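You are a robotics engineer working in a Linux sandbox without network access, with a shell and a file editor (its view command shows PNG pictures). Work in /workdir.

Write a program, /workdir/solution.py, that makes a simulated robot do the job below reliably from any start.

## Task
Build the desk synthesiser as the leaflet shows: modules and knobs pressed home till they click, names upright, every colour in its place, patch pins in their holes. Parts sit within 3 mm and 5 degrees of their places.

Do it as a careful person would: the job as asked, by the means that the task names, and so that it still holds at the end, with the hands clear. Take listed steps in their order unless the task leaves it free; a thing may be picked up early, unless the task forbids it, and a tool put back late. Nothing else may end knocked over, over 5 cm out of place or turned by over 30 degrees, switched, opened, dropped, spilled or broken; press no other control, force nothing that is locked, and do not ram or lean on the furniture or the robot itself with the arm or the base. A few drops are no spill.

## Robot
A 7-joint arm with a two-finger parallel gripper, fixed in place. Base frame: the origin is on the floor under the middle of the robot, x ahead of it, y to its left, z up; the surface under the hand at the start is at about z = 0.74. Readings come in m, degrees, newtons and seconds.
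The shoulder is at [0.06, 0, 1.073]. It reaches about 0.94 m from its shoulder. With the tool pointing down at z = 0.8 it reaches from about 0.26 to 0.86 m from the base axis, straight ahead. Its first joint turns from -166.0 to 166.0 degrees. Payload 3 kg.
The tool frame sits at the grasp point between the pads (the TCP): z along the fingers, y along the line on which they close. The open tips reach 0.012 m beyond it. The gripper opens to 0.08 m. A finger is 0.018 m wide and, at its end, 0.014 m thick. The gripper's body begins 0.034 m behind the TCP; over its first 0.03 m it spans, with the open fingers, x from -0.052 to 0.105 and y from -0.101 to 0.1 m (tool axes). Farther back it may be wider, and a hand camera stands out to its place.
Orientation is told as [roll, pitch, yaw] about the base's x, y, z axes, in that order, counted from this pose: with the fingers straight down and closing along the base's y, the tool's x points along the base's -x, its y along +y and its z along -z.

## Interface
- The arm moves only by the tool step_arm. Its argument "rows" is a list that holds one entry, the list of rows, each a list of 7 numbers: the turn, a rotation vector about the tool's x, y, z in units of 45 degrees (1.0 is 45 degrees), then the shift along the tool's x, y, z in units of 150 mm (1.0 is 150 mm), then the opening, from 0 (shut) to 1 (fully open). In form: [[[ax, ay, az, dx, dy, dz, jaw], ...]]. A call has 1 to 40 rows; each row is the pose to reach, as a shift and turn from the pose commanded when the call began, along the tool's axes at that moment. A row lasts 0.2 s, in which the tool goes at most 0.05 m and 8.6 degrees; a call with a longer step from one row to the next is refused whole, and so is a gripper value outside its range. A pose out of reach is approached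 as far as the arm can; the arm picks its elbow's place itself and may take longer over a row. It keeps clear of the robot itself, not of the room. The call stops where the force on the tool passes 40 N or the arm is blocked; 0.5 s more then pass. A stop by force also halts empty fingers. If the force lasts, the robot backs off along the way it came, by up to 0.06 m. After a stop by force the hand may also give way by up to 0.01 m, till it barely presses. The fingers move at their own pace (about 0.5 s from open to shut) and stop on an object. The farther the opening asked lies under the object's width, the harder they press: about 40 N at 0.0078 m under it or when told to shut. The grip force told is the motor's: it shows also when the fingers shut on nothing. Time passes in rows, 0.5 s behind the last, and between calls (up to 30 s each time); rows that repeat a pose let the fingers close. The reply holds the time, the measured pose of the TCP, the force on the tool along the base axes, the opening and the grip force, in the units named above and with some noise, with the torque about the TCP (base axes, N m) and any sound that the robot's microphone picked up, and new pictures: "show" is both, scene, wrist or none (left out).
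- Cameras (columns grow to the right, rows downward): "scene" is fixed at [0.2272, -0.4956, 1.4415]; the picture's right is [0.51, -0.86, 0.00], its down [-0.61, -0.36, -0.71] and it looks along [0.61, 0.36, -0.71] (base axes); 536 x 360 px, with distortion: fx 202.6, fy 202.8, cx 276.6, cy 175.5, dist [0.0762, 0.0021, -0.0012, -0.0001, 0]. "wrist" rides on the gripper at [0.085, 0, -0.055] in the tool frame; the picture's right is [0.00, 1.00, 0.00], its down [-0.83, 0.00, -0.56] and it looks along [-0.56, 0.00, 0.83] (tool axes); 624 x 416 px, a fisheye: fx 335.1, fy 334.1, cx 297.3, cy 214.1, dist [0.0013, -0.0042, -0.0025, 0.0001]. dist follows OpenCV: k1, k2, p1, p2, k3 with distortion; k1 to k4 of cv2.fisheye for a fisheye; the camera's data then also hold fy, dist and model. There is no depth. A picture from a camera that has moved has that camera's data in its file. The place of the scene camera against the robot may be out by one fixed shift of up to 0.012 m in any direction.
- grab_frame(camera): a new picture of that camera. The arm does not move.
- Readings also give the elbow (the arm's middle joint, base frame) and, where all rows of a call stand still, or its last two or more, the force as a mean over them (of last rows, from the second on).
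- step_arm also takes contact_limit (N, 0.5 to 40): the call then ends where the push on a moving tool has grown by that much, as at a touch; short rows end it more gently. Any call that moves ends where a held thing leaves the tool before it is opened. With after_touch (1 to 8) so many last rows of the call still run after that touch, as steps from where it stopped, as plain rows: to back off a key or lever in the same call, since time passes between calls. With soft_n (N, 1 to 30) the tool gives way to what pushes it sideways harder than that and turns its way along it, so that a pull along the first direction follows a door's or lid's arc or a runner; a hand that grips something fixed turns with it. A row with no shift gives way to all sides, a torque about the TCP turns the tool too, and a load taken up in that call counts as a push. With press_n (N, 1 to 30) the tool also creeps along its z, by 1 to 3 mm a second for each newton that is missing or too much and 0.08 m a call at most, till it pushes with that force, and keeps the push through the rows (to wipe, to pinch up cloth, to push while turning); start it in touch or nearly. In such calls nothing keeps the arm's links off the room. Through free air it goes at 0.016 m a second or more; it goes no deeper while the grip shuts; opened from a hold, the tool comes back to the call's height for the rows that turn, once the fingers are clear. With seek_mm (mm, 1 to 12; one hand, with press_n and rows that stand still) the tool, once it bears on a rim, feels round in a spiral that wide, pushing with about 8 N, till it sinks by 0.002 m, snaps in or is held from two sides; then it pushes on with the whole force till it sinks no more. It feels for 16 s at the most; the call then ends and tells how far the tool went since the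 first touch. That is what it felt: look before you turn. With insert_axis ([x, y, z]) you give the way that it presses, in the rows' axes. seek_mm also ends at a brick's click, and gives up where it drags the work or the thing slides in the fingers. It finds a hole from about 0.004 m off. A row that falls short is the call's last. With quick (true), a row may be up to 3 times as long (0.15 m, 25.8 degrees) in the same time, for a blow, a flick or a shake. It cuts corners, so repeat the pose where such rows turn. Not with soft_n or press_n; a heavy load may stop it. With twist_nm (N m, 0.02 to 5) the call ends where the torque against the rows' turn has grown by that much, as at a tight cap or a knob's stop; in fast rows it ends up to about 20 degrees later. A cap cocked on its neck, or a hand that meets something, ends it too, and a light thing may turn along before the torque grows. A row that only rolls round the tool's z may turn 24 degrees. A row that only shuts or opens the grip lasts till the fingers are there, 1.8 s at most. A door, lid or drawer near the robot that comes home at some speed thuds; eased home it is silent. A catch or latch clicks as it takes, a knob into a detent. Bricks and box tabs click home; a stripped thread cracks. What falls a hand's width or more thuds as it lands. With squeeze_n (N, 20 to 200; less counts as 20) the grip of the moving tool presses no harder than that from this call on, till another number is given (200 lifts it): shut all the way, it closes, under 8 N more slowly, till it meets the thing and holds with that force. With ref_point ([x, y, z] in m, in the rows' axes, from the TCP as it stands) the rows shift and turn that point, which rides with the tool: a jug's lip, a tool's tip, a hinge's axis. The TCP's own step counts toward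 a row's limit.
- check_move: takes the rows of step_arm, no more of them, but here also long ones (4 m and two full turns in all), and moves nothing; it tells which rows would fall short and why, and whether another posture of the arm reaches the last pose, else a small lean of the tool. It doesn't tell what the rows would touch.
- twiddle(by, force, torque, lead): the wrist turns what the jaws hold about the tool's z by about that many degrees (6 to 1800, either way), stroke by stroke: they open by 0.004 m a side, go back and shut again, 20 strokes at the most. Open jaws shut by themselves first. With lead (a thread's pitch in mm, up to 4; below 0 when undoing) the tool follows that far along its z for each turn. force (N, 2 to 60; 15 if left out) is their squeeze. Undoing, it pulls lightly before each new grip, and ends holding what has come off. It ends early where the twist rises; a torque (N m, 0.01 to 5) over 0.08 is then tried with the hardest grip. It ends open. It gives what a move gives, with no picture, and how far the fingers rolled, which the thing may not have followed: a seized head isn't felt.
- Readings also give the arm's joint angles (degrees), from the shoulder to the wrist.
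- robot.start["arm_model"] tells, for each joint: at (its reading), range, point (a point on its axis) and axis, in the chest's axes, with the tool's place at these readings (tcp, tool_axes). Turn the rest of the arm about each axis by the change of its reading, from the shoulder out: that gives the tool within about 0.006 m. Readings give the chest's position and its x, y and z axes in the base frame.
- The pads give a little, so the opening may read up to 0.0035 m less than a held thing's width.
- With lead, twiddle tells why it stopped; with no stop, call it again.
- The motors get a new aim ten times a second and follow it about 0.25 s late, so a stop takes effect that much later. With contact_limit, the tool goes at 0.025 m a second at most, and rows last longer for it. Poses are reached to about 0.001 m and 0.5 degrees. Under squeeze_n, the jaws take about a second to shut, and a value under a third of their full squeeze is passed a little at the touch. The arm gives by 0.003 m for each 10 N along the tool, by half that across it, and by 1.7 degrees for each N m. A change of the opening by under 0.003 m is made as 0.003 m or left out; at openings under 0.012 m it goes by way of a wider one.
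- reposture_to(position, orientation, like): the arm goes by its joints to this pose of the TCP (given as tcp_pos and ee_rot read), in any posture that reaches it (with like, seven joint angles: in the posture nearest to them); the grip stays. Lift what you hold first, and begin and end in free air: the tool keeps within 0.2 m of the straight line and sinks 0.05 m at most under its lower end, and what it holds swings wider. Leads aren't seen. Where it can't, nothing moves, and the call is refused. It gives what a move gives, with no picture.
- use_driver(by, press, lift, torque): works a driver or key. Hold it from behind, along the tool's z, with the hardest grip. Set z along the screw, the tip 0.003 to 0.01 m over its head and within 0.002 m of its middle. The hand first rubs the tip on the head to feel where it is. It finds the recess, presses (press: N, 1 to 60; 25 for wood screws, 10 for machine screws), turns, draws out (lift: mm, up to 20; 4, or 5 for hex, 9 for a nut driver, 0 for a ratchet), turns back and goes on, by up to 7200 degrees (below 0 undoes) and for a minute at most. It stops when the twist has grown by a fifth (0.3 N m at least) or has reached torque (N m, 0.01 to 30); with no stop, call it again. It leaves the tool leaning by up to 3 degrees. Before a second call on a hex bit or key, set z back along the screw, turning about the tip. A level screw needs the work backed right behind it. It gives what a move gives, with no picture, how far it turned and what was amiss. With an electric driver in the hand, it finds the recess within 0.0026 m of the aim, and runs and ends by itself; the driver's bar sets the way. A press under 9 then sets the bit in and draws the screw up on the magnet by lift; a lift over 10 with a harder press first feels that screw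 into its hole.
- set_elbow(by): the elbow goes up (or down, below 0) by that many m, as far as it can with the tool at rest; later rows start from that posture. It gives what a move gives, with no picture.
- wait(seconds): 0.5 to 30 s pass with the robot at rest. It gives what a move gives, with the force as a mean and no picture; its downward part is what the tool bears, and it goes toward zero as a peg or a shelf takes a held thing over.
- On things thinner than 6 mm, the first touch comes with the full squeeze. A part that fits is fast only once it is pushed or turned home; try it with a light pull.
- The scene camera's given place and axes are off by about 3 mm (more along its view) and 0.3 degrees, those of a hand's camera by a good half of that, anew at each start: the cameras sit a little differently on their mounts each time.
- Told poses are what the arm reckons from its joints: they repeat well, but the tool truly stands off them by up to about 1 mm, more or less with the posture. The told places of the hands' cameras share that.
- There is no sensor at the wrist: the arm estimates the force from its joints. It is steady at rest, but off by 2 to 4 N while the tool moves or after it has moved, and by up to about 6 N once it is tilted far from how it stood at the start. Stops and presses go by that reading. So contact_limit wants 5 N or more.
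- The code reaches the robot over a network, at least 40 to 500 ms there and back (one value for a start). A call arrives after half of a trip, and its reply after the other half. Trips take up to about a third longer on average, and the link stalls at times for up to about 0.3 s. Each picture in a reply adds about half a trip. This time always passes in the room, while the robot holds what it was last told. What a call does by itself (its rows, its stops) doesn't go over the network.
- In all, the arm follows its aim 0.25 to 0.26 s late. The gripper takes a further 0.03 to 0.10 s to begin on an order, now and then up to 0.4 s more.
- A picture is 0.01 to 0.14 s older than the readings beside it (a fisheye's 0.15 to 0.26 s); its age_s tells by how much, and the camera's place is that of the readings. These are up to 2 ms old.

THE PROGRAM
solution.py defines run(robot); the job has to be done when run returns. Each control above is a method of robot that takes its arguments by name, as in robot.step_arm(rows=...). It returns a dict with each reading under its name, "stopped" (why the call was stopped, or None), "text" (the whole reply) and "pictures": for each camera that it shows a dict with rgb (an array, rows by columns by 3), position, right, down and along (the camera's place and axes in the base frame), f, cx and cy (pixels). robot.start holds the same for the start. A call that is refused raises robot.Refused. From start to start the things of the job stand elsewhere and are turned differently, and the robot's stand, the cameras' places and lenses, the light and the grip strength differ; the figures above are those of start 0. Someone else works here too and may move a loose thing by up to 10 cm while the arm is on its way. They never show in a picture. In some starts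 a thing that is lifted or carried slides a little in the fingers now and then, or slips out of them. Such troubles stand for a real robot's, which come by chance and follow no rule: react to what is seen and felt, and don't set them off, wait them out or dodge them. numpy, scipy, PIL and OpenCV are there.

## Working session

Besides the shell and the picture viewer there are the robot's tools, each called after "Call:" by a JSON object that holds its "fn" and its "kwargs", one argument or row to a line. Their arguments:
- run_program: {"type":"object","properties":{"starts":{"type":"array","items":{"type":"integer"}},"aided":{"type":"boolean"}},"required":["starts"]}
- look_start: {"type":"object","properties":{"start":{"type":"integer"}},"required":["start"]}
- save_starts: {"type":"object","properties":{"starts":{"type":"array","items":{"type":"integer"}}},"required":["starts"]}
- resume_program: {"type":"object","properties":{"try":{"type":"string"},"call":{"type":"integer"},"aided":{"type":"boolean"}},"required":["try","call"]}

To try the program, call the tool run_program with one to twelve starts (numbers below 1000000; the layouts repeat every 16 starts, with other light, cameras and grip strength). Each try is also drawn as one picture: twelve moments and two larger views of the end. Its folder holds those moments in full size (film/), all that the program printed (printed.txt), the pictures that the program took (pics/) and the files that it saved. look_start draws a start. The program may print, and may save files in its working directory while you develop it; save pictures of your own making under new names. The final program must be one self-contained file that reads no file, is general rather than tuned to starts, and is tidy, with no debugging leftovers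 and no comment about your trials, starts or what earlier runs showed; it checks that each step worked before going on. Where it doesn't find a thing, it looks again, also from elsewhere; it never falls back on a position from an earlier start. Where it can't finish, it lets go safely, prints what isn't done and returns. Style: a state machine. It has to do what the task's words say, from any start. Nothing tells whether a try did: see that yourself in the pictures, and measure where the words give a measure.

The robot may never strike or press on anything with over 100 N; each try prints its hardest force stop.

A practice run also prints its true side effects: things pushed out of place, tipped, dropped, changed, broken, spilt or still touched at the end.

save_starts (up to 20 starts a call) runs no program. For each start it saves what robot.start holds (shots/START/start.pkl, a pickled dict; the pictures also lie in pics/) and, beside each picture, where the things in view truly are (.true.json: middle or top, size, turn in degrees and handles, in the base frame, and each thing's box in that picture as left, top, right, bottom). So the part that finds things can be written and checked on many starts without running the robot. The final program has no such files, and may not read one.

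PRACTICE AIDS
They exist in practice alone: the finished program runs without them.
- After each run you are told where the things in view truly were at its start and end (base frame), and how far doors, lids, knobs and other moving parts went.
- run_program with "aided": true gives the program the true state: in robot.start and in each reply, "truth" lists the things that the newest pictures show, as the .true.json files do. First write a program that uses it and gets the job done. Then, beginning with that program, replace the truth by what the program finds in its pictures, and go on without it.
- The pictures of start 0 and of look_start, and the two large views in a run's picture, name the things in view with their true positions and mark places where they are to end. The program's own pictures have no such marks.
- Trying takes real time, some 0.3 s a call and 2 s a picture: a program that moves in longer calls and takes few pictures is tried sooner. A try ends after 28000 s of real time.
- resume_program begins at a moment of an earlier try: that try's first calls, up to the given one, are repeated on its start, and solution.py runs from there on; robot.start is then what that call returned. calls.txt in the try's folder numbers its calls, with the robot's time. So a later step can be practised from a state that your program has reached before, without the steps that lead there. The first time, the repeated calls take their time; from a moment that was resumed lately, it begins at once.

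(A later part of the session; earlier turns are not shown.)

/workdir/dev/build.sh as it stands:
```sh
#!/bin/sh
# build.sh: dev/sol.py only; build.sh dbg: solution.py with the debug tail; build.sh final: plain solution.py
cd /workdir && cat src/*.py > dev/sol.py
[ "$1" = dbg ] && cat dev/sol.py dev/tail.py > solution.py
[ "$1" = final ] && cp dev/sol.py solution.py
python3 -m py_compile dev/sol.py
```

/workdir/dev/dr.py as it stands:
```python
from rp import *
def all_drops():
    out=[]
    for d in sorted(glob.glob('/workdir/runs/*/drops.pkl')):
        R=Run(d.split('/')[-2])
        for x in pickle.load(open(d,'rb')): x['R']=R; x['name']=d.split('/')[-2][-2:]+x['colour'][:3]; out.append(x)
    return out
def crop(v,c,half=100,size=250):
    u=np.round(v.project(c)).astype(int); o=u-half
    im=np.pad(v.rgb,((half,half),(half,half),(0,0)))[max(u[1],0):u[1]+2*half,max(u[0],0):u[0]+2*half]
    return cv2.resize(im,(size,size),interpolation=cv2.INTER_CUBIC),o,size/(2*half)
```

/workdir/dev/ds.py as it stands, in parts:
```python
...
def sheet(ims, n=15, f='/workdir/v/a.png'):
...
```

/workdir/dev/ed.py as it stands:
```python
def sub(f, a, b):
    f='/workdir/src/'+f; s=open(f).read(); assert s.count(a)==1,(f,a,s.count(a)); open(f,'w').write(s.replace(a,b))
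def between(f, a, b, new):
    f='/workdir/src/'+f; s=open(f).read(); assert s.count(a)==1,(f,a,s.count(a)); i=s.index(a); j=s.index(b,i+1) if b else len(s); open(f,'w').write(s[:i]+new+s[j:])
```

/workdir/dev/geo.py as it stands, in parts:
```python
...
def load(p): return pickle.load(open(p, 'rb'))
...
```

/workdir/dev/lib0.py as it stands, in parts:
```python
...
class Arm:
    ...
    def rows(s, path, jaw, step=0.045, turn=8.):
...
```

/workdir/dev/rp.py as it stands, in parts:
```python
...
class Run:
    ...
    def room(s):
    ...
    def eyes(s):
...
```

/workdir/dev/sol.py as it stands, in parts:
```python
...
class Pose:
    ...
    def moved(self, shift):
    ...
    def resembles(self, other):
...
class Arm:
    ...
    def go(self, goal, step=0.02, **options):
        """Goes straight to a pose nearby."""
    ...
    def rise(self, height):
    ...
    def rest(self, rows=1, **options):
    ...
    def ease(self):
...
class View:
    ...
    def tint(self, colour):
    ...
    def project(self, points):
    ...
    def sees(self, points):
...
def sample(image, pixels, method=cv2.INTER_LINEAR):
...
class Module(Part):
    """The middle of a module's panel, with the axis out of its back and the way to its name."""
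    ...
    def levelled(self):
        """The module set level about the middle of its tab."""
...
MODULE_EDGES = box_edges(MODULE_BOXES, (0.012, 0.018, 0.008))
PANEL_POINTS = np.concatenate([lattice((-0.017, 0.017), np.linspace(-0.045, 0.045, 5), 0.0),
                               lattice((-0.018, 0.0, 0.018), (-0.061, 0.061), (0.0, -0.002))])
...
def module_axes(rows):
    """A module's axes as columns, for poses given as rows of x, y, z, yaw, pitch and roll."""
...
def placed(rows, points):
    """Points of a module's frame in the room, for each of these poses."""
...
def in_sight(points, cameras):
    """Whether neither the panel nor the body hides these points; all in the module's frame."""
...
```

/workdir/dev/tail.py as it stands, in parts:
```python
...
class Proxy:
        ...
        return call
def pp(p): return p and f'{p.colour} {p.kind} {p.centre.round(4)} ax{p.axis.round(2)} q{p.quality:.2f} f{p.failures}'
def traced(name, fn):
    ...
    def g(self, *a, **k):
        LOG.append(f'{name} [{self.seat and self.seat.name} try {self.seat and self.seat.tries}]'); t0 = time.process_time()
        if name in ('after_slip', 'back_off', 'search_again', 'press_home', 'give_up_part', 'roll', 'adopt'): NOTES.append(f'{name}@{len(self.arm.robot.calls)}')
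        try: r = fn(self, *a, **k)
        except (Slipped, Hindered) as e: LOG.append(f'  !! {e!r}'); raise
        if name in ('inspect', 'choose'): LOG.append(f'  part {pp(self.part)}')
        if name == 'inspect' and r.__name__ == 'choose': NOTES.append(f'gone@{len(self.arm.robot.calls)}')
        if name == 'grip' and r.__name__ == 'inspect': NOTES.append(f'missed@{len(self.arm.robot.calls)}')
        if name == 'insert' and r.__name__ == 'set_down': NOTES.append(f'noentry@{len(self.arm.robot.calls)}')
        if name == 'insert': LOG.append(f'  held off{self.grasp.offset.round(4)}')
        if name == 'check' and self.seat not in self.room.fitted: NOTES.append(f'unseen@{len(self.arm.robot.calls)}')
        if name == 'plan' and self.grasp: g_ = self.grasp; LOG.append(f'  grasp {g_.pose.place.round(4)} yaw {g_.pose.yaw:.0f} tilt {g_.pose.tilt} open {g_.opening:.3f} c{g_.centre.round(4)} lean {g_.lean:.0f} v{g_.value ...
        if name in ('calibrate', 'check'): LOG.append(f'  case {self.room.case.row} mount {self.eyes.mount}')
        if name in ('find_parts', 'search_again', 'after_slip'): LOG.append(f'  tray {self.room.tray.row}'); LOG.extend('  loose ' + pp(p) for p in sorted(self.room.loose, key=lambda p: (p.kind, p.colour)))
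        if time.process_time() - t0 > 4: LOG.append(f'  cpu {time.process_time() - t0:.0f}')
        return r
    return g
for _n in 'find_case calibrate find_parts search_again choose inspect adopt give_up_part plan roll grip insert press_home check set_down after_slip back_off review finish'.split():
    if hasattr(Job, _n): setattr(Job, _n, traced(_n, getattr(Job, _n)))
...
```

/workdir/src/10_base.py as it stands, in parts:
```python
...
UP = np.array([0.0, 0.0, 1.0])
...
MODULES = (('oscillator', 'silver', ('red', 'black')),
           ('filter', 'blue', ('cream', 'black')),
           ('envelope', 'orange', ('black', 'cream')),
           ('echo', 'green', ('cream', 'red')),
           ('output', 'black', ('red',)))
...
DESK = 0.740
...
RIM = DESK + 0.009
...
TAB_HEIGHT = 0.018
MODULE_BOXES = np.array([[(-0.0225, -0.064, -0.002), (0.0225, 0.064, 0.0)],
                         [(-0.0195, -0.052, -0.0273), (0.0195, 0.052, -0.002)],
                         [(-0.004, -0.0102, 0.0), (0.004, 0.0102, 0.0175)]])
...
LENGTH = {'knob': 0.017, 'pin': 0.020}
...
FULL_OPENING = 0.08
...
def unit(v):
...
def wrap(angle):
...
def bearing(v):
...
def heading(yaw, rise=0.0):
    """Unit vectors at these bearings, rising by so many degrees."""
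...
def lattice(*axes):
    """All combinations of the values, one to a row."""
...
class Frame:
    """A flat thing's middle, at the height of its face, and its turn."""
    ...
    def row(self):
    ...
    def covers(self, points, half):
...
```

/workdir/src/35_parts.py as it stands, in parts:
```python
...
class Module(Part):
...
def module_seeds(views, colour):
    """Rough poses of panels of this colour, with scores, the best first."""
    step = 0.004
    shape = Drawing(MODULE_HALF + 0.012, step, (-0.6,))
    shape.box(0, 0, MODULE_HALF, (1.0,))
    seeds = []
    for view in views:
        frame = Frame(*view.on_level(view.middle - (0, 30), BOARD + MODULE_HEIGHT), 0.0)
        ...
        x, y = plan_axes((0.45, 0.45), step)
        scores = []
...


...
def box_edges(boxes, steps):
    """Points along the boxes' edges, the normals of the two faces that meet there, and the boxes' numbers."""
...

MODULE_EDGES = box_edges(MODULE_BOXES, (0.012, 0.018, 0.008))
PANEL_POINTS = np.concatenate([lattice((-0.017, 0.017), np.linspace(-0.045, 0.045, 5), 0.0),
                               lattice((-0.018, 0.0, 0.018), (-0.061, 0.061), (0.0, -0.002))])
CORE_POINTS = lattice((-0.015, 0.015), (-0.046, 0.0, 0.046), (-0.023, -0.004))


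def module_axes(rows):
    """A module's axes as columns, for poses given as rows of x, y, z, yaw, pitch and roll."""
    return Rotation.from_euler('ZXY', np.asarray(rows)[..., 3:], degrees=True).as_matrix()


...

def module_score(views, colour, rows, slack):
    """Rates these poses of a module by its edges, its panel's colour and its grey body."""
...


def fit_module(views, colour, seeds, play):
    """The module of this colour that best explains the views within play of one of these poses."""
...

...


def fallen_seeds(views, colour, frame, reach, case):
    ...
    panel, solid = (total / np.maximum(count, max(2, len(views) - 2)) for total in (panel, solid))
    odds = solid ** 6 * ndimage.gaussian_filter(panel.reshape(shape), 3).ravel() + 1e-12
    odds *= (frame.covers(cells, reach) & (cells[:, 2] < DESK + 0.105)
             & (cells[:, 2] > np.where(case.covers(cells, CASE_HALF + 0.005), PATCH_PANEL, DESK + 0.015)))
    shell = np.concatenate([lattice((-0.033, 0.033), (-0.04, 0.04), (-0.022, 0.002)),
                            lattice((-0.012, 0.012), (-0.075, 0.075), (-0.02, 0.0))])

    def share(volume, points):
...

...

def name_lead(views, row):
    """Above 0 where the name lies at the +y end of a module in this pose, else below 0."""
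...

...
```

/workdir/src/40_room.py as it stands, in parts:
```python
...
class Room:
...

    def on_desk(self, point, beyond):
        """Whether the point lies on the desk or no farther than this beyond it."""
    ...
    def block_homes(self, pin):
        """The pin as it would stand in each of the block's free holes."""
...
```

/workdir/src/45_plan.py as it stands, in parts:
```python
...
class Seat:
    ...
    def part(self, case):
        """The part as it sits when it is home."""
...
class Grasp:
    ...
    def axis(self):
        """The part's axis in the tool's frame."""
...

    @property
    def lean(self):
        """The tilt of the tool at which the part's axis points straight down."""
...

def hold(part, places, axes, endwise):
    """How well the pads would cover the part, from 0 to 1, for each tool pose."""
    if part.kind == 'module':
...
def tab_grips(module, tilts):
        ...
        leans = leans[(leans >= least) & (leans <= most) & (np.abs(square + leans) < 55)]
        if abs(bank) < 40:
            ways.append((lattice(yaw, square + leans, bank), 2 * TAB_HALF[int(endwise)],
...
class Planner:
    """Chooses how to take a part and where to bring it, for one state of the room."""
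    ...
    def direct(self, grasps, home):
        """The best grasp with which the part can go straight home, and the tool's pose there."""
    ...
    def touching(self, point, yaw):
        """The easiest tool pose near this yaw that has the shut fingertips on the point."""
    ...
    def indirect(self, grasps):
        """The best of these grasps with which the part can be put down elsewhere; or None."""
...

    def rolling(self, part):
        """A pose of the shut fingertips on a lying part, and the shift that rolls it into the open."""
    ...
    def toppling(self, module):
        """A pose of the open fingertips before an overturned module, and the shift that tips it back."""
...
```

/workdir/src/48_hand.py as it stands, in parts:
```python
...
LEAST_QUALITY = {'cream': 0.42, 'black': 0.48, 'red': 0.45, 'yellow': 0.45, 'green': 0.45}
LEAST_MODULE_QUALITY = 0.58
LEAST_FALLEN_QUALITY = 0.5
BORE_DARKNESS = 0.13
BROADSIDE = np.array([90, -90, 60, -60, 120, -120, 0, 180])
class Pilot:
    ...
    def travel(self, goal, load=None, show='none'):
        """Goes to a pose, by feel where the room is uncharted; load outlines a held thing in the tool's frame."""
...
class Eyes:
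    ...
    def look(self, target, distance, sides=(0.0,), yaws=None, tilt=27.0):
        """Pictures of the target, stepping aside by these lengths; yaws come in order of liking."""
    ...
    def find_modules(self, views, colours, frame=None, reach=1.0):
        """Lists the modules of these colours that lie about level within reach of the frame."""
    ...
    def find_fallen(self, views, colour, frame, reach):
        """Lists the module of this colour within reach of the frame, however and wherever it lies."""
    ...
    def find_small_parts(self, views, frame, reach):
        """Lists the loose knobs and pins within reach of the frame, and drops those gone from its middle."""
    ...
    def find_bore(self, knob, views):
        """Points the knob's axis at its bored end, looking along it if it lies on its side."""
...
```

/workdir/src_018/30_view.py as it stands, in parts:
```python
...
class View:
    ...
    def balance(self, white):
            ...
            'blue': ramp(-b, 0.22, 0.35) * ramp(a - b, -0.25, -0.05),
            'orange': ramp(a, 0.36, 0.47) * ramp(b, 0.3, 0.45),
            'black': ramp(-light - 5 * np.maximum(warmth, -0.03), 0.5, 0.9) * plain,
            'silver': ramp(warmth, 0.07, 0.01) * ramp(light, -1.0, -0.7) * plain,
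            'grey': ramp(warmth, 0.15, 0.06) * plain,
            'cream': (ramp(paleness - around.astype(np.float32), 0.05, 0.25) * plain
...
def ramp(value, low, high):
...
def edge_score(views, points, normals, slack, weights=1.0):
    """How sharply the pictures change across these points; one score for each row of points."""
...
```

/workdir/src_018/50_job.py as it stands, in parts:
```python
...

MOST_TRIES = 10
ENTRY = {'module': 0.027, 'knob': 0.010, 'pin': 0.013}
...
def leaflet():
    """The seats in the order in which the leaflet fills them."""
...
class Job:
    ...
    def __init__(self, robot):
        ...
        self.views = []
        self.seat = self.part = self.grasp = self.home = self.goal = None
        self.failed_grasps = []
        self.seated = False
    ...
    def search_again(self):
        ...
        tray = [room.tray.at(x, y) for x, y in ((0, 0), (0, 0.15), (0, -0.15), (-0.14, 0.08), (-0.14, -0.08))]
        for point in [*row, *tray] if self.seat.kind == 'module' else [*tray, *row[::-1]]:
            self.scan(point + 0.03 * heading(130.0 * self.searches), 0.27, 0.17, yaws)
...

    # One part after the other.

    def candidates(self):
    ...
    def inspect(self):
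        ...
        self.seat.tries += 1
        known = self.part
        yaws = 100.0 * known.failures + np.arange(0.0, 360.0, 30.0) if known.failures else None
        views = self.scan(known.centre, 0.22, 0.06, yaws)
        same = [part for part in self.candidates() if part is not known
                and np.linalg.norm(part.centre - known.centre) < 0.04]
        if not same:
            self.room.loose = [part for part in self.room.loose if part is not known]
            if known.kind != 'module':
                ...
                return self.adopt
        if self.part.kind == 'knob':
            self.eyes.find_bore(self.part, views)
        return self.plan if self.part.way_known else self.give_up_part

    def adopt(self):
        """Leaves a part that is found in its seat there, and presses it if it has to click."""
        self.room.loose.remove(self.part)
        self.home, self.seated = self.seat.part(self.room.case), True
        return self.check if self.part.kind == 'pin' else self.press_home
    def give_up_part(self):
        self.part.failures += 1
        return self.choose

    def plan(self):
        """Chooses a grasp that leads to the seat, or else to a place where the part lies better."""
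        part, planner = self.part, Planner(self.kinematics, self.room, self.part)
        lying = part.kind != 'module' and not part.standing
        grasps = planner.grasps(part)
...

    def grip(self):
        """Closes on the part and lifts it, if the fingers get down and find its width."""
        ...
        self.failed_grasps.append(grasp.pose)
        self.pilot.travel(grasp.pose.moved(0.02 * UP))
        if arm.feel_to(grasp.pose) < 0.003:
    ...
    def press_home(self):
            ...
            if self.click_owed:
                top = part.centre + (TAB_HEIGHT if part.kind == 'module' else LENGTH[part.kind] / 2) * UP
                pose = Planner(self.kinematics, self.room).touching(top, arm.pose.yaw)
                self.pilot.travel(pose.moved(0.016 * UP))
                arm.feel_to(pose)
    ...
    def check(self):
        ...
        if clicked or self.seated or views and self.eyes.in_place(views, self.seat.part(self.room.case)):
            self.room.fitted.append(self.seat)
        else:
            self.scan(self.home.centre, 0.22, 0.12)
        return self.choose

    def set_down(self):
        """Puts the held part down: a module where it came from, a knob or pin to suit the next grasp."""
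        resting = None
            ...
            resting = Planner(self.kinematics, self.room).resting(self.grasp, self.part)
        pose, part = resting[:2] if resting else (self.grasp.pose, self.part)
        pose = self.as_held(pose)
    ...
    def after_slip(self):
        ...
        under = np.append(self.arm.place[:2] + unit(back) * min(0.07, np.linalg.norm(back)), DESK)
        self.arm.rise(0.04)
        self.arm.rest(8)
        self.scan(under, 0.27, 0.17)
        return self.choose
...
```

```bash
cd /workdir/dev; python3 - <<'E'
from ed import *
between('45_plan.py','''    @property
    def approach(self):''','\ndef hold','')
sub('45_plan.py',"        if abs(bank) < 40:","        if abs(bank) < 40 and module.slant < 97:")
sub('45_plan.py','''    def rolling(self, part):''','''    def nudging(self, part):
        """Where to set the fingertips and how to shift them so that the part lies better; or None."""
        return self.toppling(part) if part.kind == 'module' else self.rolling(part)

    def rolling(self, part):''')
sub('48_hand.py','LEAST_MODULE_QUALITY = 0.58\nLEAST_FALLEN_QUALITY = 0.5\n','LEAST_MODULE_QUALITY = 0.55\nLEAST_FALLEN_QUALITY = 0.5\nSURE_MODULE_QUALITY = 0.62\n')
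sub('50_job.py','MOST_TRIES = 10','MOST_TRIES = 14')
sub('50_job.py',"self.seat = self.part = self.grasp = self.home = self.goal = None","self.seat = self.part = self.grasp = self.home = self.goal = None\n        self.lost_at = []")
between('50_job.py',"        for point in [*row, *tray] if","    # One part after",'''        for point in self.lost_at + ([*row, *tray] if self.seat.kind == 'module' else [*tray, *row[::-1]]):
            tilt = 0.0 if self.seat.kind == 'module' and self.searches % 2 else 27.0
            self.scan(point + 0.03 * heading(130.0 * self.searches), 0.27, 0.17, yaws, tilt)
            if any(part.failures < 3 and self.plain(part) for part in self.candidates()):
                return self.choose
        self.seat.tries += 3
        return self.choose

    @staticmethod
    def plain(part):
        """Whether the part was seen well enough to stop looking for it."""
        return part.kind != 'module' or part.quality > SURE_MODULE_QUALITY

    def scan(self, point, distance, reach, yaws=None, tilt=27.0):
        """Takes a stereo pair of this place and renews what is known of the parts there."""
        views, frame = self.eyes.look(point, distance, (-distance / 4, distance / 4), yaws, tilt), Frame(*point, 0.0)
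        if self.seat.kind != 'module':
            self.eyes.find_small_parts(views, frame, reach)
            return views
        self.eyes.find_modules(views, self.wanted_modules, frame, reach + 0.06)
        if not any(self.plain(part) and frame.covers(part.centre, reach + 0.06) for part in self.candidates()):
            self.eyes.find_fallen(views, self.seat.colour, frame, reach)
        return views

''')
between('50_job.py',"        known = self.part\n","        same = [part",'''        known = self.part
        yaws, tilt = 100.0 * known.failures + np.arange(0.0, 360.0, 30.0) if known.failures else None, 27.0
        if known.kind == 'module' and not known.standing:
            yaws = bearing(known.axis) + (-1) ** known.failures * np.array([20, -20, 50, -50, 80, -80, 120, -120, 180])
            tilt -= min(known.slant, 32.0)
        views = self.scan(known.centre, 0.22, 0.06, yaws, tilt)
''')
sub('50_job.py','''        if self.part.kind == 'knob':
            self.eyes.find_bore(self.part, views)
''','''        if self.part.kind == 'module' and not self.part.standing:
            return self.inspect if known.standing else self.plan
        if self.part.kind == 'knob':
            self.eyes.find_bore(self.part, views)
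''')
between('50_job.py',"        lying = part.kind != 'module' and not part.standing","    def grip(self)",'''        module, lying = part.kind == 'module', not part.standing
        grasps = planner.grasps(part)
        if lying and not module and (part.failures or all(grasp.value < 1.2 for grasp in grasps)):
            grasps += [grasp for skew in (-12, 12, -24, 24) for grasp in planner.grasps(part, skew)]
        for grasp in grasps:
            grasp.value -= 0.5 * sum(grasp.pose.resembles(pose) for pose in self.failed_grasps)
        grasps.sort(key=lambda grasp: -grasp.value)
        homes = [] if module and lying else [self.seat.part(self.room.case)]
        if part.kind == 'pin' and lying:
            homes += self.room.block_homes(part)
        for least in (1.3, -np.inf):
            good = [grasp for grasp in grasps if grasp.value > least]
            for self.home in homes:
                self.grasp, self.goal = planner.direct(good, self.home)
                if self.grasp:
                    return self.grip
            self.home, self.grasp = None, planner.indirect(good)
            if self.grasp:
                return self.grip
            awkward = lying and not any(grasp.value > (0.2 if module else 0.8) for grasp in grasps)
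            if awkward and part.failures < 3 and planner.nudging(part):
                return self.nudge
        return self.give_up_part

    def nudge(self):
        """Rolls a hemmed-in knob or pin into the open, or tips an overturned module back."""
        pose, shift = Planner(self.kinematics, self.room, self.part).nudging(self.part)
        self.arm.opening = FULL_OPENING if self.part.kind == 'module' else 0.0
        self.pilot.travel(pose.moved(0.016 * UP))
        self.arm.go(pose.moved(-0.001 * UP), step=0.002, contact_limit=6.0)
        self.arm.ease()
        self.arm.go(self.arm.pose.moved(shift), step=0.003, contact_limit=15.0)
        self.arm.rise(0.03)
        self.part.centre = self.part.centre + shift / 2
        return self.inspect if self.seat.tries < MOST_TRIES else self.choose

''')
sub('50_job.py',"self.pilot.travel(grasp.pose.moved(0.02 * UP))","self.pilot.travel(grasp.pose.moved(0.02 * heading(grasp.pose.yaw + 90.0, grasp.pose.bank + 90.0)))")
sub('50_job.py','''                self.room.loose.remove(self.part)
                grasp.offset''','''                self.room.take(self.part)
                grasp.offset''')
sub('50_job.py','''        self.part.failures += 1
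        return self.inspect

    def carry_to''','''        self.part.failures += 1
        return self.inspect if self.seat.tries < MOST_TRIES else self.choose

    def carry_to''')
sub('40_room.py','''    def on_desk(self''','''    def take(self, part):
        """Takes a lifted part off the list, and remembers where a module has lain well."""
        self.loose.remove(part)
        if part.kind == 'module' and part.slant < 8.0 and part.foot < RIM + 0.002:
            self.berths.append(part.levelled())

    def on_desk(self''')
sub('50_job.py','''                top = part.centre + (TAB_HEIGHT if part.kind == 'module' else LENGTH[part.kind] / 2) * UP
                pose = Planner(self.kinematics, self.room).touching(top, arm.pose.yaw)
''','''                pose = Planner(self.kinematics, self.room).touching(part.crown, arm.pose.yaw)
''')
between('50_job.py','        """Puts the held part down: a module',"        pose, part = resting[:2]",'''        """Puts the held part down where it suits the next grasp, or else where it came from."""
        resting = Planner(self.kinematics, self.room).resting(self.grasp)
''')
sub('50_job.py','''        self.arm.rise(0.04)
        self.arm.rest(8)
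''','''        self.lost_at = [under]
        self.arm.rise(0.04)
        self.arm.rest(8)
''')
sub('50_job.py','''            self.room.fitted.append(self.seat)
        else:
''','''            self.room.fitted.append(self.seat)
            self.lost_at = []
        else:
            self.lost_at = [self.home.centre]
''')
E
sed -i "s/'roll'/'nudge'/; s/ plan roll grip/ plan nudge grip/" tail.py
python3 - <<'E'
s=open('/workdir/dev/tail.py').read()
s=s.replace("q{p.quality:.2f} f{p.failures}'","q{p.quality:.2f} f{p.failures}' + (f' slant {p.slant:.0f} yaw {p.frame.yaw:.0f}' if p.kind == 'module' else '')")
s=s.replace("tilt {g_.pose.tilt} open","tilt {g_.pose.tilt:.0f} bank {g_.pose.bank:.0f} open")
open('/workdir/dev/tail.py','w').write(s)
E
sh build.sh; cat > t_m10.py <<'E'
from dr import *
from multiprocessing import Pool
D=all_drops(); GT=pickle.load(open('gt6.pkl','rb'))
def gtm(x):
    A=module_axes(GT[x['name']]); return Module('module',x['colour'],GT[x['name']][:3],-A[:,2],1.,True,name=A[:,1])
def f(i):
    x=D[i]; R=x['R']; V=R.views(*x['calls'])[2:4]; g=gtm(x); e=R.eyes(); room=e.room; room.case=Frame(*x['case']); t0=time.process_time()
    room.fitted=leaflet()[:x['fitted']]
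    T={}
    for n in R.pics[:14]:
        for t in R.calls[n][2]['truth']:
            if t['name'].endswith(' module'): T[t['name']]=t
    org={c:Module('module',c,np.array(T[n+' module']['centre'])+.005*UP,-UP,name=heading(T[n+' module']['yaw']+90.)) for n,c,_ in MODULES}
    cols=list(org); k=cols.index(x['colour']); room.berths=[org[c] for c in cols[:k+1]]
    others=[org[c] for c in cols[k+1:]]+[gtm(y) for y in D[:i] if y['R'] is R]
    fr=Frame(*(g.centre+(.04,-.03,0)),0.); e.find_modules(V,[x['colour']],fr,.23)
    lv=[round(p.quality,2) for p in room.loose]
    if not any(p.quality>SURE_MODULE_QUALITY for p in room.loose): e.find_fallen(V,x['colour'],fr,.17)
    m=max(room.loose,key=lambda p:p.quality,default=None); t1=time.process_time()
    s=f"{x['name']} {x['truth']['tilt']:3} lv{lv} "+(f"q{m.quality:.2f} e{np.linalg.norm(m.crown-g.crown)*1000:.1f}/{np.degrees(np.arccos(min(1,m.axis@g.axis))):.0f}" if m else 'NONE')
    room.loose=others+[g]; P=Planner(R.K,room,g); G=sorted(P.grasps(g),key=lambda a:-a.value); home=leaflet()[k].part(room.case)
    d=P.direct(G,home)[0]; n=P.indirect(G)
    def sh(a): return a and f'w{a.width*1000:.0f} t{a.pose.tilt:.0f} b{a.pose.bank:.0f} l{a.lean:.0f} v{a.value:.1f}'
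    return s+f" | {len(G)} D[{sh(d)}] I[{sh(n)}] top {g.slant>45 and bool(P.toppling(g))} t{t1-t0:.0f},{time.process_time()-t1:.0f}"
with Pool(2) as p: print('\n'.join(p.map(f,range(len(D)))))
E
OMP_NUM_THREADS=1 python3 t_m10.py
```

```text
48ora   0 lv[] q0.73 e0.7/1 | 440 D[w9 t-0 b1 l-0 v2.6] I[w9 t-0 b1 l-0 v2.6] top False t3,0
48gre   1 lv[0.74] q0.74 e0.5/2 | 410 D[w9 t-2 b1 l-0 v2.6] I[w9 t-2 b1 l-0 v2.6] top False t0,0
48bla   1 lv[0.72] q0.72 e0.4/2 | 362 D[w9 t-1 b1 l0 v2.6] I[w9 t-1 b1 l0 v2.6] top False t1,0
49blu   5 lv[0.72] q0.72 e1.7/5 | 410 D[w9 t0 b5 l-0 v2.5] I[w9 t0 b5 l-0 v2.5] top False t0,0
49gre   0 lv[0.75] q0.75 e1.7/1 | 388 D[w9 t0 b1 l0 v2.6] I[w9 t0 b1 l0 v2.6] top False t0,0
49bla   0 lv[0.68] q0.68 e0.9/2 | 116 D[w9 t0 b0 l1 v2.6] I[w9 t-8 b-0 l-9 v2.3] top False t1,0
50ora  84 lv[] q0.61 e0.9/1 | 40 D[None] I[w22 t0 b-0 l84 v1.1] top False t3,0
50gre 134 lv[] q0.56 e176.3/146 | 0 D[None] I[None] top True t3,0
50bla  12 lv[] q0.65 e1.4/1 | 368 D[w9 t0 b13 l-0 v2.4] I[w9 t0 b13 l-0 v2.4] top False t4,0
51blu  62 lv[] q0.68 e1.8/1 | 128 D[w22 t-16 b0 l46 v1.4] I[w22 t-16 b0 l46 v1.4] top True t4,0
51ora  14 lv[] q0.67 e1.6/5 | 478 D[w9 t5 b-13 l0 v2.4] I[w9 t5 b-13 l0 v2.4] top False t3,0
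52ora  32 lv[] NONE | 380 D[w9 t3 b31 l0 v2.3] I[w9 t3 b31 l0 v2.3] top False t3,0
52bla   0 lv[] q0.63 e0.5/1 | 436 D[w9 t0 b-1 l-0 v2.6] I[w9 t-0 b1 l-0 v2.6] top False t3,0
53sil  38 lv[] q0.66 e0.7/2 | 362 D[w9 t32 b-22 l0 v2.3] I[w9 t32 b-22 l0 v2.3] top False t3,0
53ora  84 lv[] q0.60 e0.4/1 | 84 D[None] I[w22 t32 b-0 l-52 v1.3] top True t3,0
53gre  20 lv[0.74] q0.74 e2.4/6 | 70 D[w22 t0 b1 l21 v1.8] I[w22 t0 b1 l21 v1.8] top False t0,0
53bla   0 lv[] q0.68 e0.3/1 | 434 D[w9 t-1 b1 l0 v2.6] I[w9 t-1 b1 l0 v2.6] top False t3,0
55ora  11 lv[] q0.70 e1.7/1 | 396 D[w9 t11 b1 l-0 v2.5] I[w9 t11 b1 l-0 v2.5] top False t3,0
56sil  77 lv[] q0.52 e186.3/88 | 38 D[None] I[w22 t8 b0 l-69 v1.2] top True t4,0
56blu  32 lv[] q0.74 e0.6/1 | 354 D[w9 t-28 b-18 l0 v2.3] I[w9 t-28 b-18 l0 v2.3] top False t3,0
56ora  40 lv[] q0.72 e0.3/2 | 152 D[None] I[w22 t39 b-11 l0 v1.9] top False t4,0
56gre  13 lv[] q0.66 e1.1/1 | 384 D[w9 t-13 b-0 l-0 v2.5] I[w9 t-13 b-0 l-0 v2.5] top False t3,0
57blu   0 lv[] q0.76 e1.2/3 | 390 D[w9 t0 b3 l-0 v2.5] I[w9 t0 b3 l-0 v2.5] top False t3,0
57bla   0 lv[] q0.66 e1.3/1 | 436 D[w9 t-1 b0 l-0 v2.6] I[w9 t-1 b0 l-0 v2.6] top False t3,0
```

```bash
cd /workdir/dev; cat > t_or.py <<'E'
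from dr import *
D=all_drops(); GT=pickle.load(open('gt6.pkl','rb'))
def ab(v,R,P):
    r,l,b=np.moveaxis(sample(v.log,v.project(P))-np.float32(R.st['white']),-1,0); return r-l,l-b,l
for x in D:
    if x['colour']!='orange': continue
    R=x['R']; row=GT[x['name']]; s=x['name']+' '
    for v in R.views(*x['calls'])[2:7]:
        if unit(v.position-row[:3])@module_axes(row)[:,2]>.3 and v.sees(row[None,:3])[0]:
            a,b,l=ab(v,R,placed(row,PANEL_POINTS[:10])); s+=f'({np.median(a):.2f},{np.median(b):.2f}) '
    v=R.views(*x['calls'])[0]; P=np.append(row[:2],DESK)+lattice(np.linspace(-.15,.15,40),np.linspace(-.15,.15,40),0.); P=P[v.sees(P)]
    a,b,l=ab(v,R,P); w=(a>.08)&(b>.1)&(a<.42); print(s,'wood a',np.percentile(a[w],[50,90,97]).round(2),'b',np.percentile(b[w],[50,90]).round(2))
E
python3 t_or.py
```

```text
48ora (0.54,0.69) (0.51,0.54)  wood a [0.22 0.26 0.32] b [0.25 0.34]
50ora (0.48,0.56) (0.51,0.59)  wood a [0.21 0.26 0.28] b [0.27 0.35]
51ora (0.56,0.60) (0.53,0.50) (0.55,0.59) (0.49,0.46) (0.53,0.51)  wood a [0.21 0.27 0.38] b [0.25 0.3 ]
52ora (0.48,0.41) (0.47,0.35) (0.45,0.31) (0.54,0.70)  wood a [0.2  0.24 0.3 ] b [0.22 0.32]
53ora (0.58,0.76)  wood a [0.17 0.23 0.24] b [0.19 0.29]
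55ora (0.52,0.59) (0.50,0.53) (0.50,0.55) (0.48,0.64) (0.52,0.68)  wood a [0.18 0.29 0.38] b [0.18 0.3 ]
56ora (0.57,0.68) (0.58,0.77) (0.53,0.52) (0.58,0.72)  wood a [0.21 0.25 0.28] b [0.26 0.34]
```

```bash
cd /workdir/dev; python3 - <<'E'
from ed import *
sub('30_view.py',"ramp(a, 0.36, 0.47) * ramp(b, 0.3, 0.45)","ramp(a, 0.35, 0.45) * ramp(b, 0.22, 0.34)")
between('35_parts.py',"    seeds = []\n    for places in cells","def name_lead",'''    def promise(rows):
        core, around = placed(rows, CORE_POINTS), placed(rows, shell)
        return (share(panel, placed(rows, PANEL_POINTS)) - 0.5 * share(panel, around)
                + share(solid, core) - 0.7 * share(solid, around) - (core[..., 2].min(1) < DESK - 0.002))

    seeds = cells[random.choice(len(cells), 240000, p=odds / odds.sum())]
    seeds = np.hstack([seeds, random.normal(0, (400, 15, 85), seeds.shape)])
    seeds = seeds[np.argsort(-np.concatenate([promise(rows) for rows in np.split(seeds, 48)]))[:40000]]
    families = np.column_stack([seeds[:, :2] // 0.05, np.abs(wrap(seeds[:, 5])) // 55]) @ (1000, 10, 1)
    firsts = np.concatenate([np.flatnonzero(families == family)[:70] for family in np.unique(families)])
    seeds = seeds[np.sort(firsts)[:3000]]
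    return seeds[np.argsort(-module_score(views, colour, seeds, 0.003))]


''')
sub('35_parts.py',"odds = solid ** 6 * ndimage.gaussian_filter(panel.reshape(shape), 3).ravel() + 1e-12","odds = solid ** 6 * np.sqrt(ndimage.gaussian_filter(panel.reshape(shape), 3)).ravel() + 1e-12")
E
sh build.sh; OMP_NUM_THREADS=1 python3 t_m10.py | cut -d'|' -f1 | paste - - -
```

```text
48ora   0 lv[] q0.75 e0.7/1 	48gre   1 lv[0.74] q0.74 e0.5/2 	48bla   1 lv[0.72] q0.72 e0.4/2 
49blu   5 lv[0.72] q0.72 e1.7/5 	49gre   0 lv[0.75] q0.75 e1.7/1 	49bla   0 lv[0.68] q0.68 e0.9/2 
50ora  84 lv[] q0.62 e0.6/1 	50gre 134 lv[] q0.64 e165.6/50 	50bla  12 lv[] q0.66 e1.5/3 
51blu  62 lv[] q0.68 e2.0/1 	51ora  14 lv[] q0.71 e1.8/5 	52ora  32 lv[] q0.52 e69.0/139 
52bla   0 lv[] q0.63 e1.0/1 	53sil  38 lv[] q0.67 e0.4/1 	53ora  84 lv[] q0.61 e0.8/1 
53gre  20 lv[0.74] q0.74 e2.4/6 	53bla   0 lv[] q0.68 e0.6/1 	55ora  11 lv[] q0.74 e1.1/2 
56sil  77 lv[] q0.52 e93.2/115 	56blu  32 lv[] q0.74 e0.5/2 	56ora  40 lv[] q0.73 e1.2/1 
56gre  13 lv[] q0.66 e0.9/1 	57blu   0 lv[] q0.77 e1.0/3 	57bla   0 lv[] q0.67 e1.3/1 
```

```bash
cd /workdir/dev; cat >> dr.py <<'E'
def overlay(v, row, c, half=150, size=300, col=(255,0,255)):
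    im, o, k = crop(v, c, half, size)
    for r,cl in row:
        cam=((v.position-r[:3])@module_axes(r))[None,None]; P=placed(r,MODULE_EDGES[0])[in_sight(MODULE_EDGES[0],cam)[0]]
        for u in (v.project(P) - o + .5) * k - .5: cv2.circle(im, tuple(np.round(u).astype(int).tolist()), 1, cl, -1)
    return im
E
cat > t_m11.py <<'E'
from dr import *
D=all_drops(); GT=pickle.load(open('gt6.pkl','rb')); ims=[]
for x in D:
    if x['name'] not in sys.argv[1:]: continue
    R=x['R']; V=R.views(*x['calls'])[2:4]; g=GT[x['name']]; e=R.eyes(); e.room.case=Frame(*x['case'])
    fr=Frame(*(g[:3]+(.04,-.03,0)),0.); e.find_fallen(V,x['colour'],fr,.17); m=e.room.loose[0]
    print(x['name'],m.row,m.quality,g,module_score(V,x['colour'],g[None],0))
    for v in V: ims.append(overlay(v,[(m.row,(255,0,255))],g[:3],200,340))
    v=V[0]; v.rgb=np.uint8(255*np.dstack([v.tint(x['colour']),v.tint('grey'),v.clear*.3])); ims.append(overlay(v,[],g[:3],200,340))
sheet(ims,3)
E
python3 t_m11.py 50gre 52ora 56sil
```

```text
50gre [  0.4125   0.3255   0.7795 -31.0947   2.6597 172.2984] 0.6355838172708805 [   0.2628    0.3585    0.764  -142.5931   -6.7085  136.2083] [0.6123]
52ora [   0.4272    0.4687    0.784   -49.0536   30.3427 -173.4593] 0.5185757245085644 [  0.427    0.461    0.8188 135.6516   2.3887 -30.8919] [0.54]
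56sil [   0.4337    0.7766    0.7691   45.5935   -1.6433 -104.4332] 0.5237583594513243 [  0.3522   0.6954   0.7721 -67.2829  -0.1988 -77.0475] [0.486]
```

View /workdir/v/a.png

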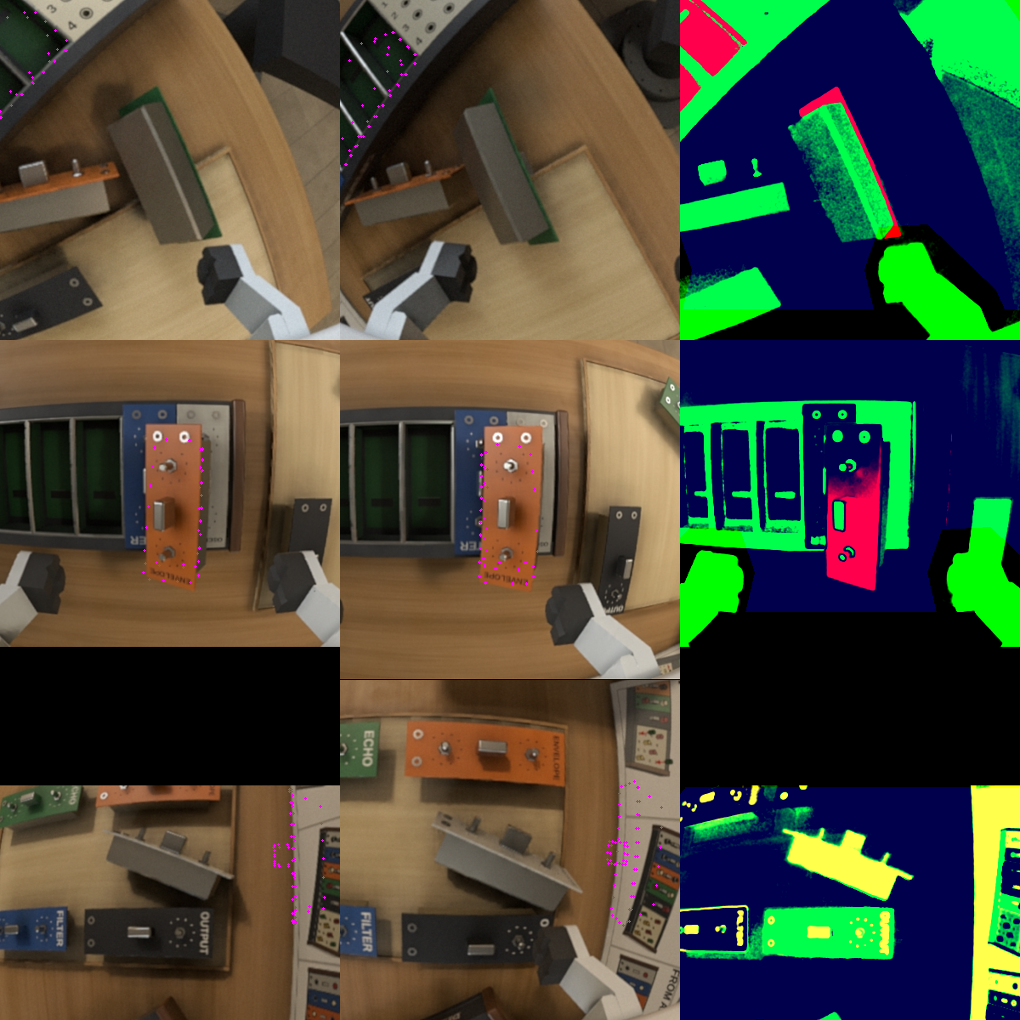

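```bash
cd /workdir/dev; python3 - <<'E'
from ed import *
between('35_parts.py',"MODULE_EDGES = box_edges","def module_axes",'''MODULE_EDGES = box_edges(MODULE_BOXES, (0.012, 0.018, 0.008))
PANEL_POINTS = np.concatenate([lattice((-0.017, 0.017), np.linspace(-0.045, 0.045, 5), 0.0),
                               lattice((-0.018, 0.0, 0.018), (-0.061, 0.061), (0.0, -0.002))])
BODY_POINTS = np.concatenate([lattice((-0.0195, 0.0195), (-0.044, 0.0, 0.044), (-0.021, -0.01)),
                              lattice((-0.012, 0.012), (-0.044, 0.0, 0.044), -0.0273)])
BODY_NORMALS = np.where(BODY_POINTS[:, 2:] < -0.027, UP, (1.0, 0.0, 0.0))


''')
between('35_parts.py',"def module_score","def fit_module",'''def surface_score(views, rows, points, normals, colour, prior):
    """How well what shows of these points of a module has the colour; the prior where none shows."""
    axes, places = module_axes(rows), placed(rows, points)
    total, shown = prior * len(views) / 4, len(views) / 4
    for view in views:
        cameras = (view.position - rows[:, None, :3]) @ axes
        weights = in_sight(points, cameras) * view.sees(places) * np.abs((unit(cameras - points) * normals).sum(-1))
        total = total + (weights * sample(view.tint(colour), view.project(places))).sum(1)
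        shown = shown + weights.sum(1)
    return total / shown


def module_score(views, colour, rows, slack):
    """Rates these poses of a module by its edges, its panel's colour and its grey body."""
    points, first, second, boxes = MODULE_EDGES
    axes, edges = module_axes(rows), placed(rows, points)
    scores = []
    for view in views:
        cameras = (view.position - rows[:, None, :3]) @ axes
        rays = unit(cameras - points)
        faces = sum((rays * normal).sum(-1) > 0 for normal in (first, second)) * in_sight(points, cameras)
        normals = unit(np.cross(rays, np.cross(first, second)))
        normals *= np.sign((normals * (first + second)).sum(-1, keepdims=True))
        outward, turned = (0.002 + slack) * normals, axes.transpose(0, 2, 1)
        rim = (faces == 1) & (boxes < 2) & in_sight(points + outward - 0.1 * rays, cameras)
        spilt = (rim * sample(view.tint(colour), view.project(edges + outward @ turned))).sum(1) / (rim.sum(1) + 1)
        sharp = edge_score([view], edges, normals @ turned, slack, np.array([0.0, 1.0, 0.3])[faces])
        scores.append(0.55 * sharp - 0.2 * spilt)
    return (np.mean(scores, 0) + 0.25 * surface_score(views, rows, PANEL_POINTS, UP, colour, 0.0)
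            + 0.2 * surface_score(views, rows, BODY_POINTS, BODY_NORMALS, 'grey', 0.9))


''')
sub('35_parts.py',"core, around = placed(rows, CORE_POINTS), placed(rows, shell)","core, around = placed(rows, inside), placed(rows, shell)")
sub('35_parts.py',"    shell = np.concatenate([lattice((-0.033","    inside = lattice((-0.015, 0.015), (-0.046, 0.0, 0.046), (-0.023, -0.004))\n    shell = np.concatenate([lattice((-0.033")
sub('30_view.py',"'grey': ramp(warmth, 0.15, 0.06)","'grey': ramp(warmth, 0.19, 0.09)")
E
sh build.sh; OMP_NUM_THREADS=1 python3 t_m10.py | cut -d'|' -f1 | paste - - -; OMP_NUM_THREADS=1 python3 t_m9.py
```

```text
48ora   0 lv[] q0.66 e1.9/1 	48gre   1 lv[0.72] q0.72 e0.8/2 	48bla   1 lv[0.71] q0.71 e0.8/2 
49blu   5 lv[0.7] q0.70 e1.1/5 	49gre   0 lv[0.7] q0.70 e1.6/4 	49bla   0 lv[0.66] q0.66 e1.9/1 
50ora  84 lv[] q0.67 e1.1/0 	50gre 134 lv[] NONE 	50bla  12 lv[] q0.61 e6.0/13 
51blu  62 lv[] q0.69 e1.8/1 	51ora  14 lv[] q0.74 e1.0/2 	52ora  32 lv[] q0.50 e34.8/24 
52bla   0 lv[] q0.59 e166.0/145 	53sil  38 lv[] q0.60 e1.6/1 	53ora  84 lv[] q0.64 e1.3/0 
53gre  20 lv[0.72] q0.72 e3.1/5 	53bla   0 lv[] q0.64 e0.6/1 	55ora  11 lv[] q0.72 e0.5/1 
56sil  77 lv[] q0.55 e2.2/1 	56blu  32 lv[] q0.70 e3.6/3 	56ora  40 lv[0.55] q0.73 e1.4/2 
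56gre  13 lv[] q0.63 e1.0/2 	57blu   0 lv[] q0.74 e1.0/3 	57bla   0 lv[] q0.62 e1.4/1 
48 t15 sil q0.61 d2 s0; sil!! q0.51 d164 s20; blu q0.67 d2 s8; ora q0.57 d2 s0; gre q0.61 d2 s0; bla q0.60 d4 s0; bla!! q0.56 d406 s12
49 t13 sil q0.62 d4 s0; blu q0.68 d5 s0; blu q0.52 d12 s0; ora q0.56 d4 s7; gre q0.52 d2 s6; bla q0.53 d9 s15
50 t14 sil q0.62 d3 s0; blu q0.67 d3 s0; blu q0.52 d20 s0 YAWTrue; ora q0.58 d2 s0; gre q0.61 d1 s0; bla q0.62 d2 s0
51 t14 sil q0.65 d1 s8; blu q0.70 d2 s0; ora q0.64 d1 s9; gre q0.68 d1 s0; gre!! q0.54 d24 s9; bla q0.62 d2 s0; bla!! q0.54 d444 s9
52 t14 sil q0.61 d3 s0; blu q0.68 d2 s0; ora q0.62 d4 s8; gre q0.61 d1 s0; bla q0.56 d3 s0
53 t16 sil q0.73 d3 s0; blu q0.74 d2 s0; ora q0.68 d3 s0; gre q0.73 d2 s0; gre!! q0.52 d37 s0; bla q0.65 d2 s0
55 t15 sil q0.71 d4 s0; blu q0.73 d3 s0; ora q0.67 d2 s13; gre q0.70 d5 s0; bla q0.66 d5 s0; bla!! q0.50 d161 s8
56 t14 sil q0.59 d3 s0; blu q0.71 d3 s0; ora q0.59 d2 s7; gre q0.68 d4 s6; bla q0.56 d3 s0
57 t15 sil q0.67 d5 s7; blu q0.75 d3 s4; ora q0.68 d5 s8; gre q0.69 d6 s0; bla q0.65 d6 s0
```

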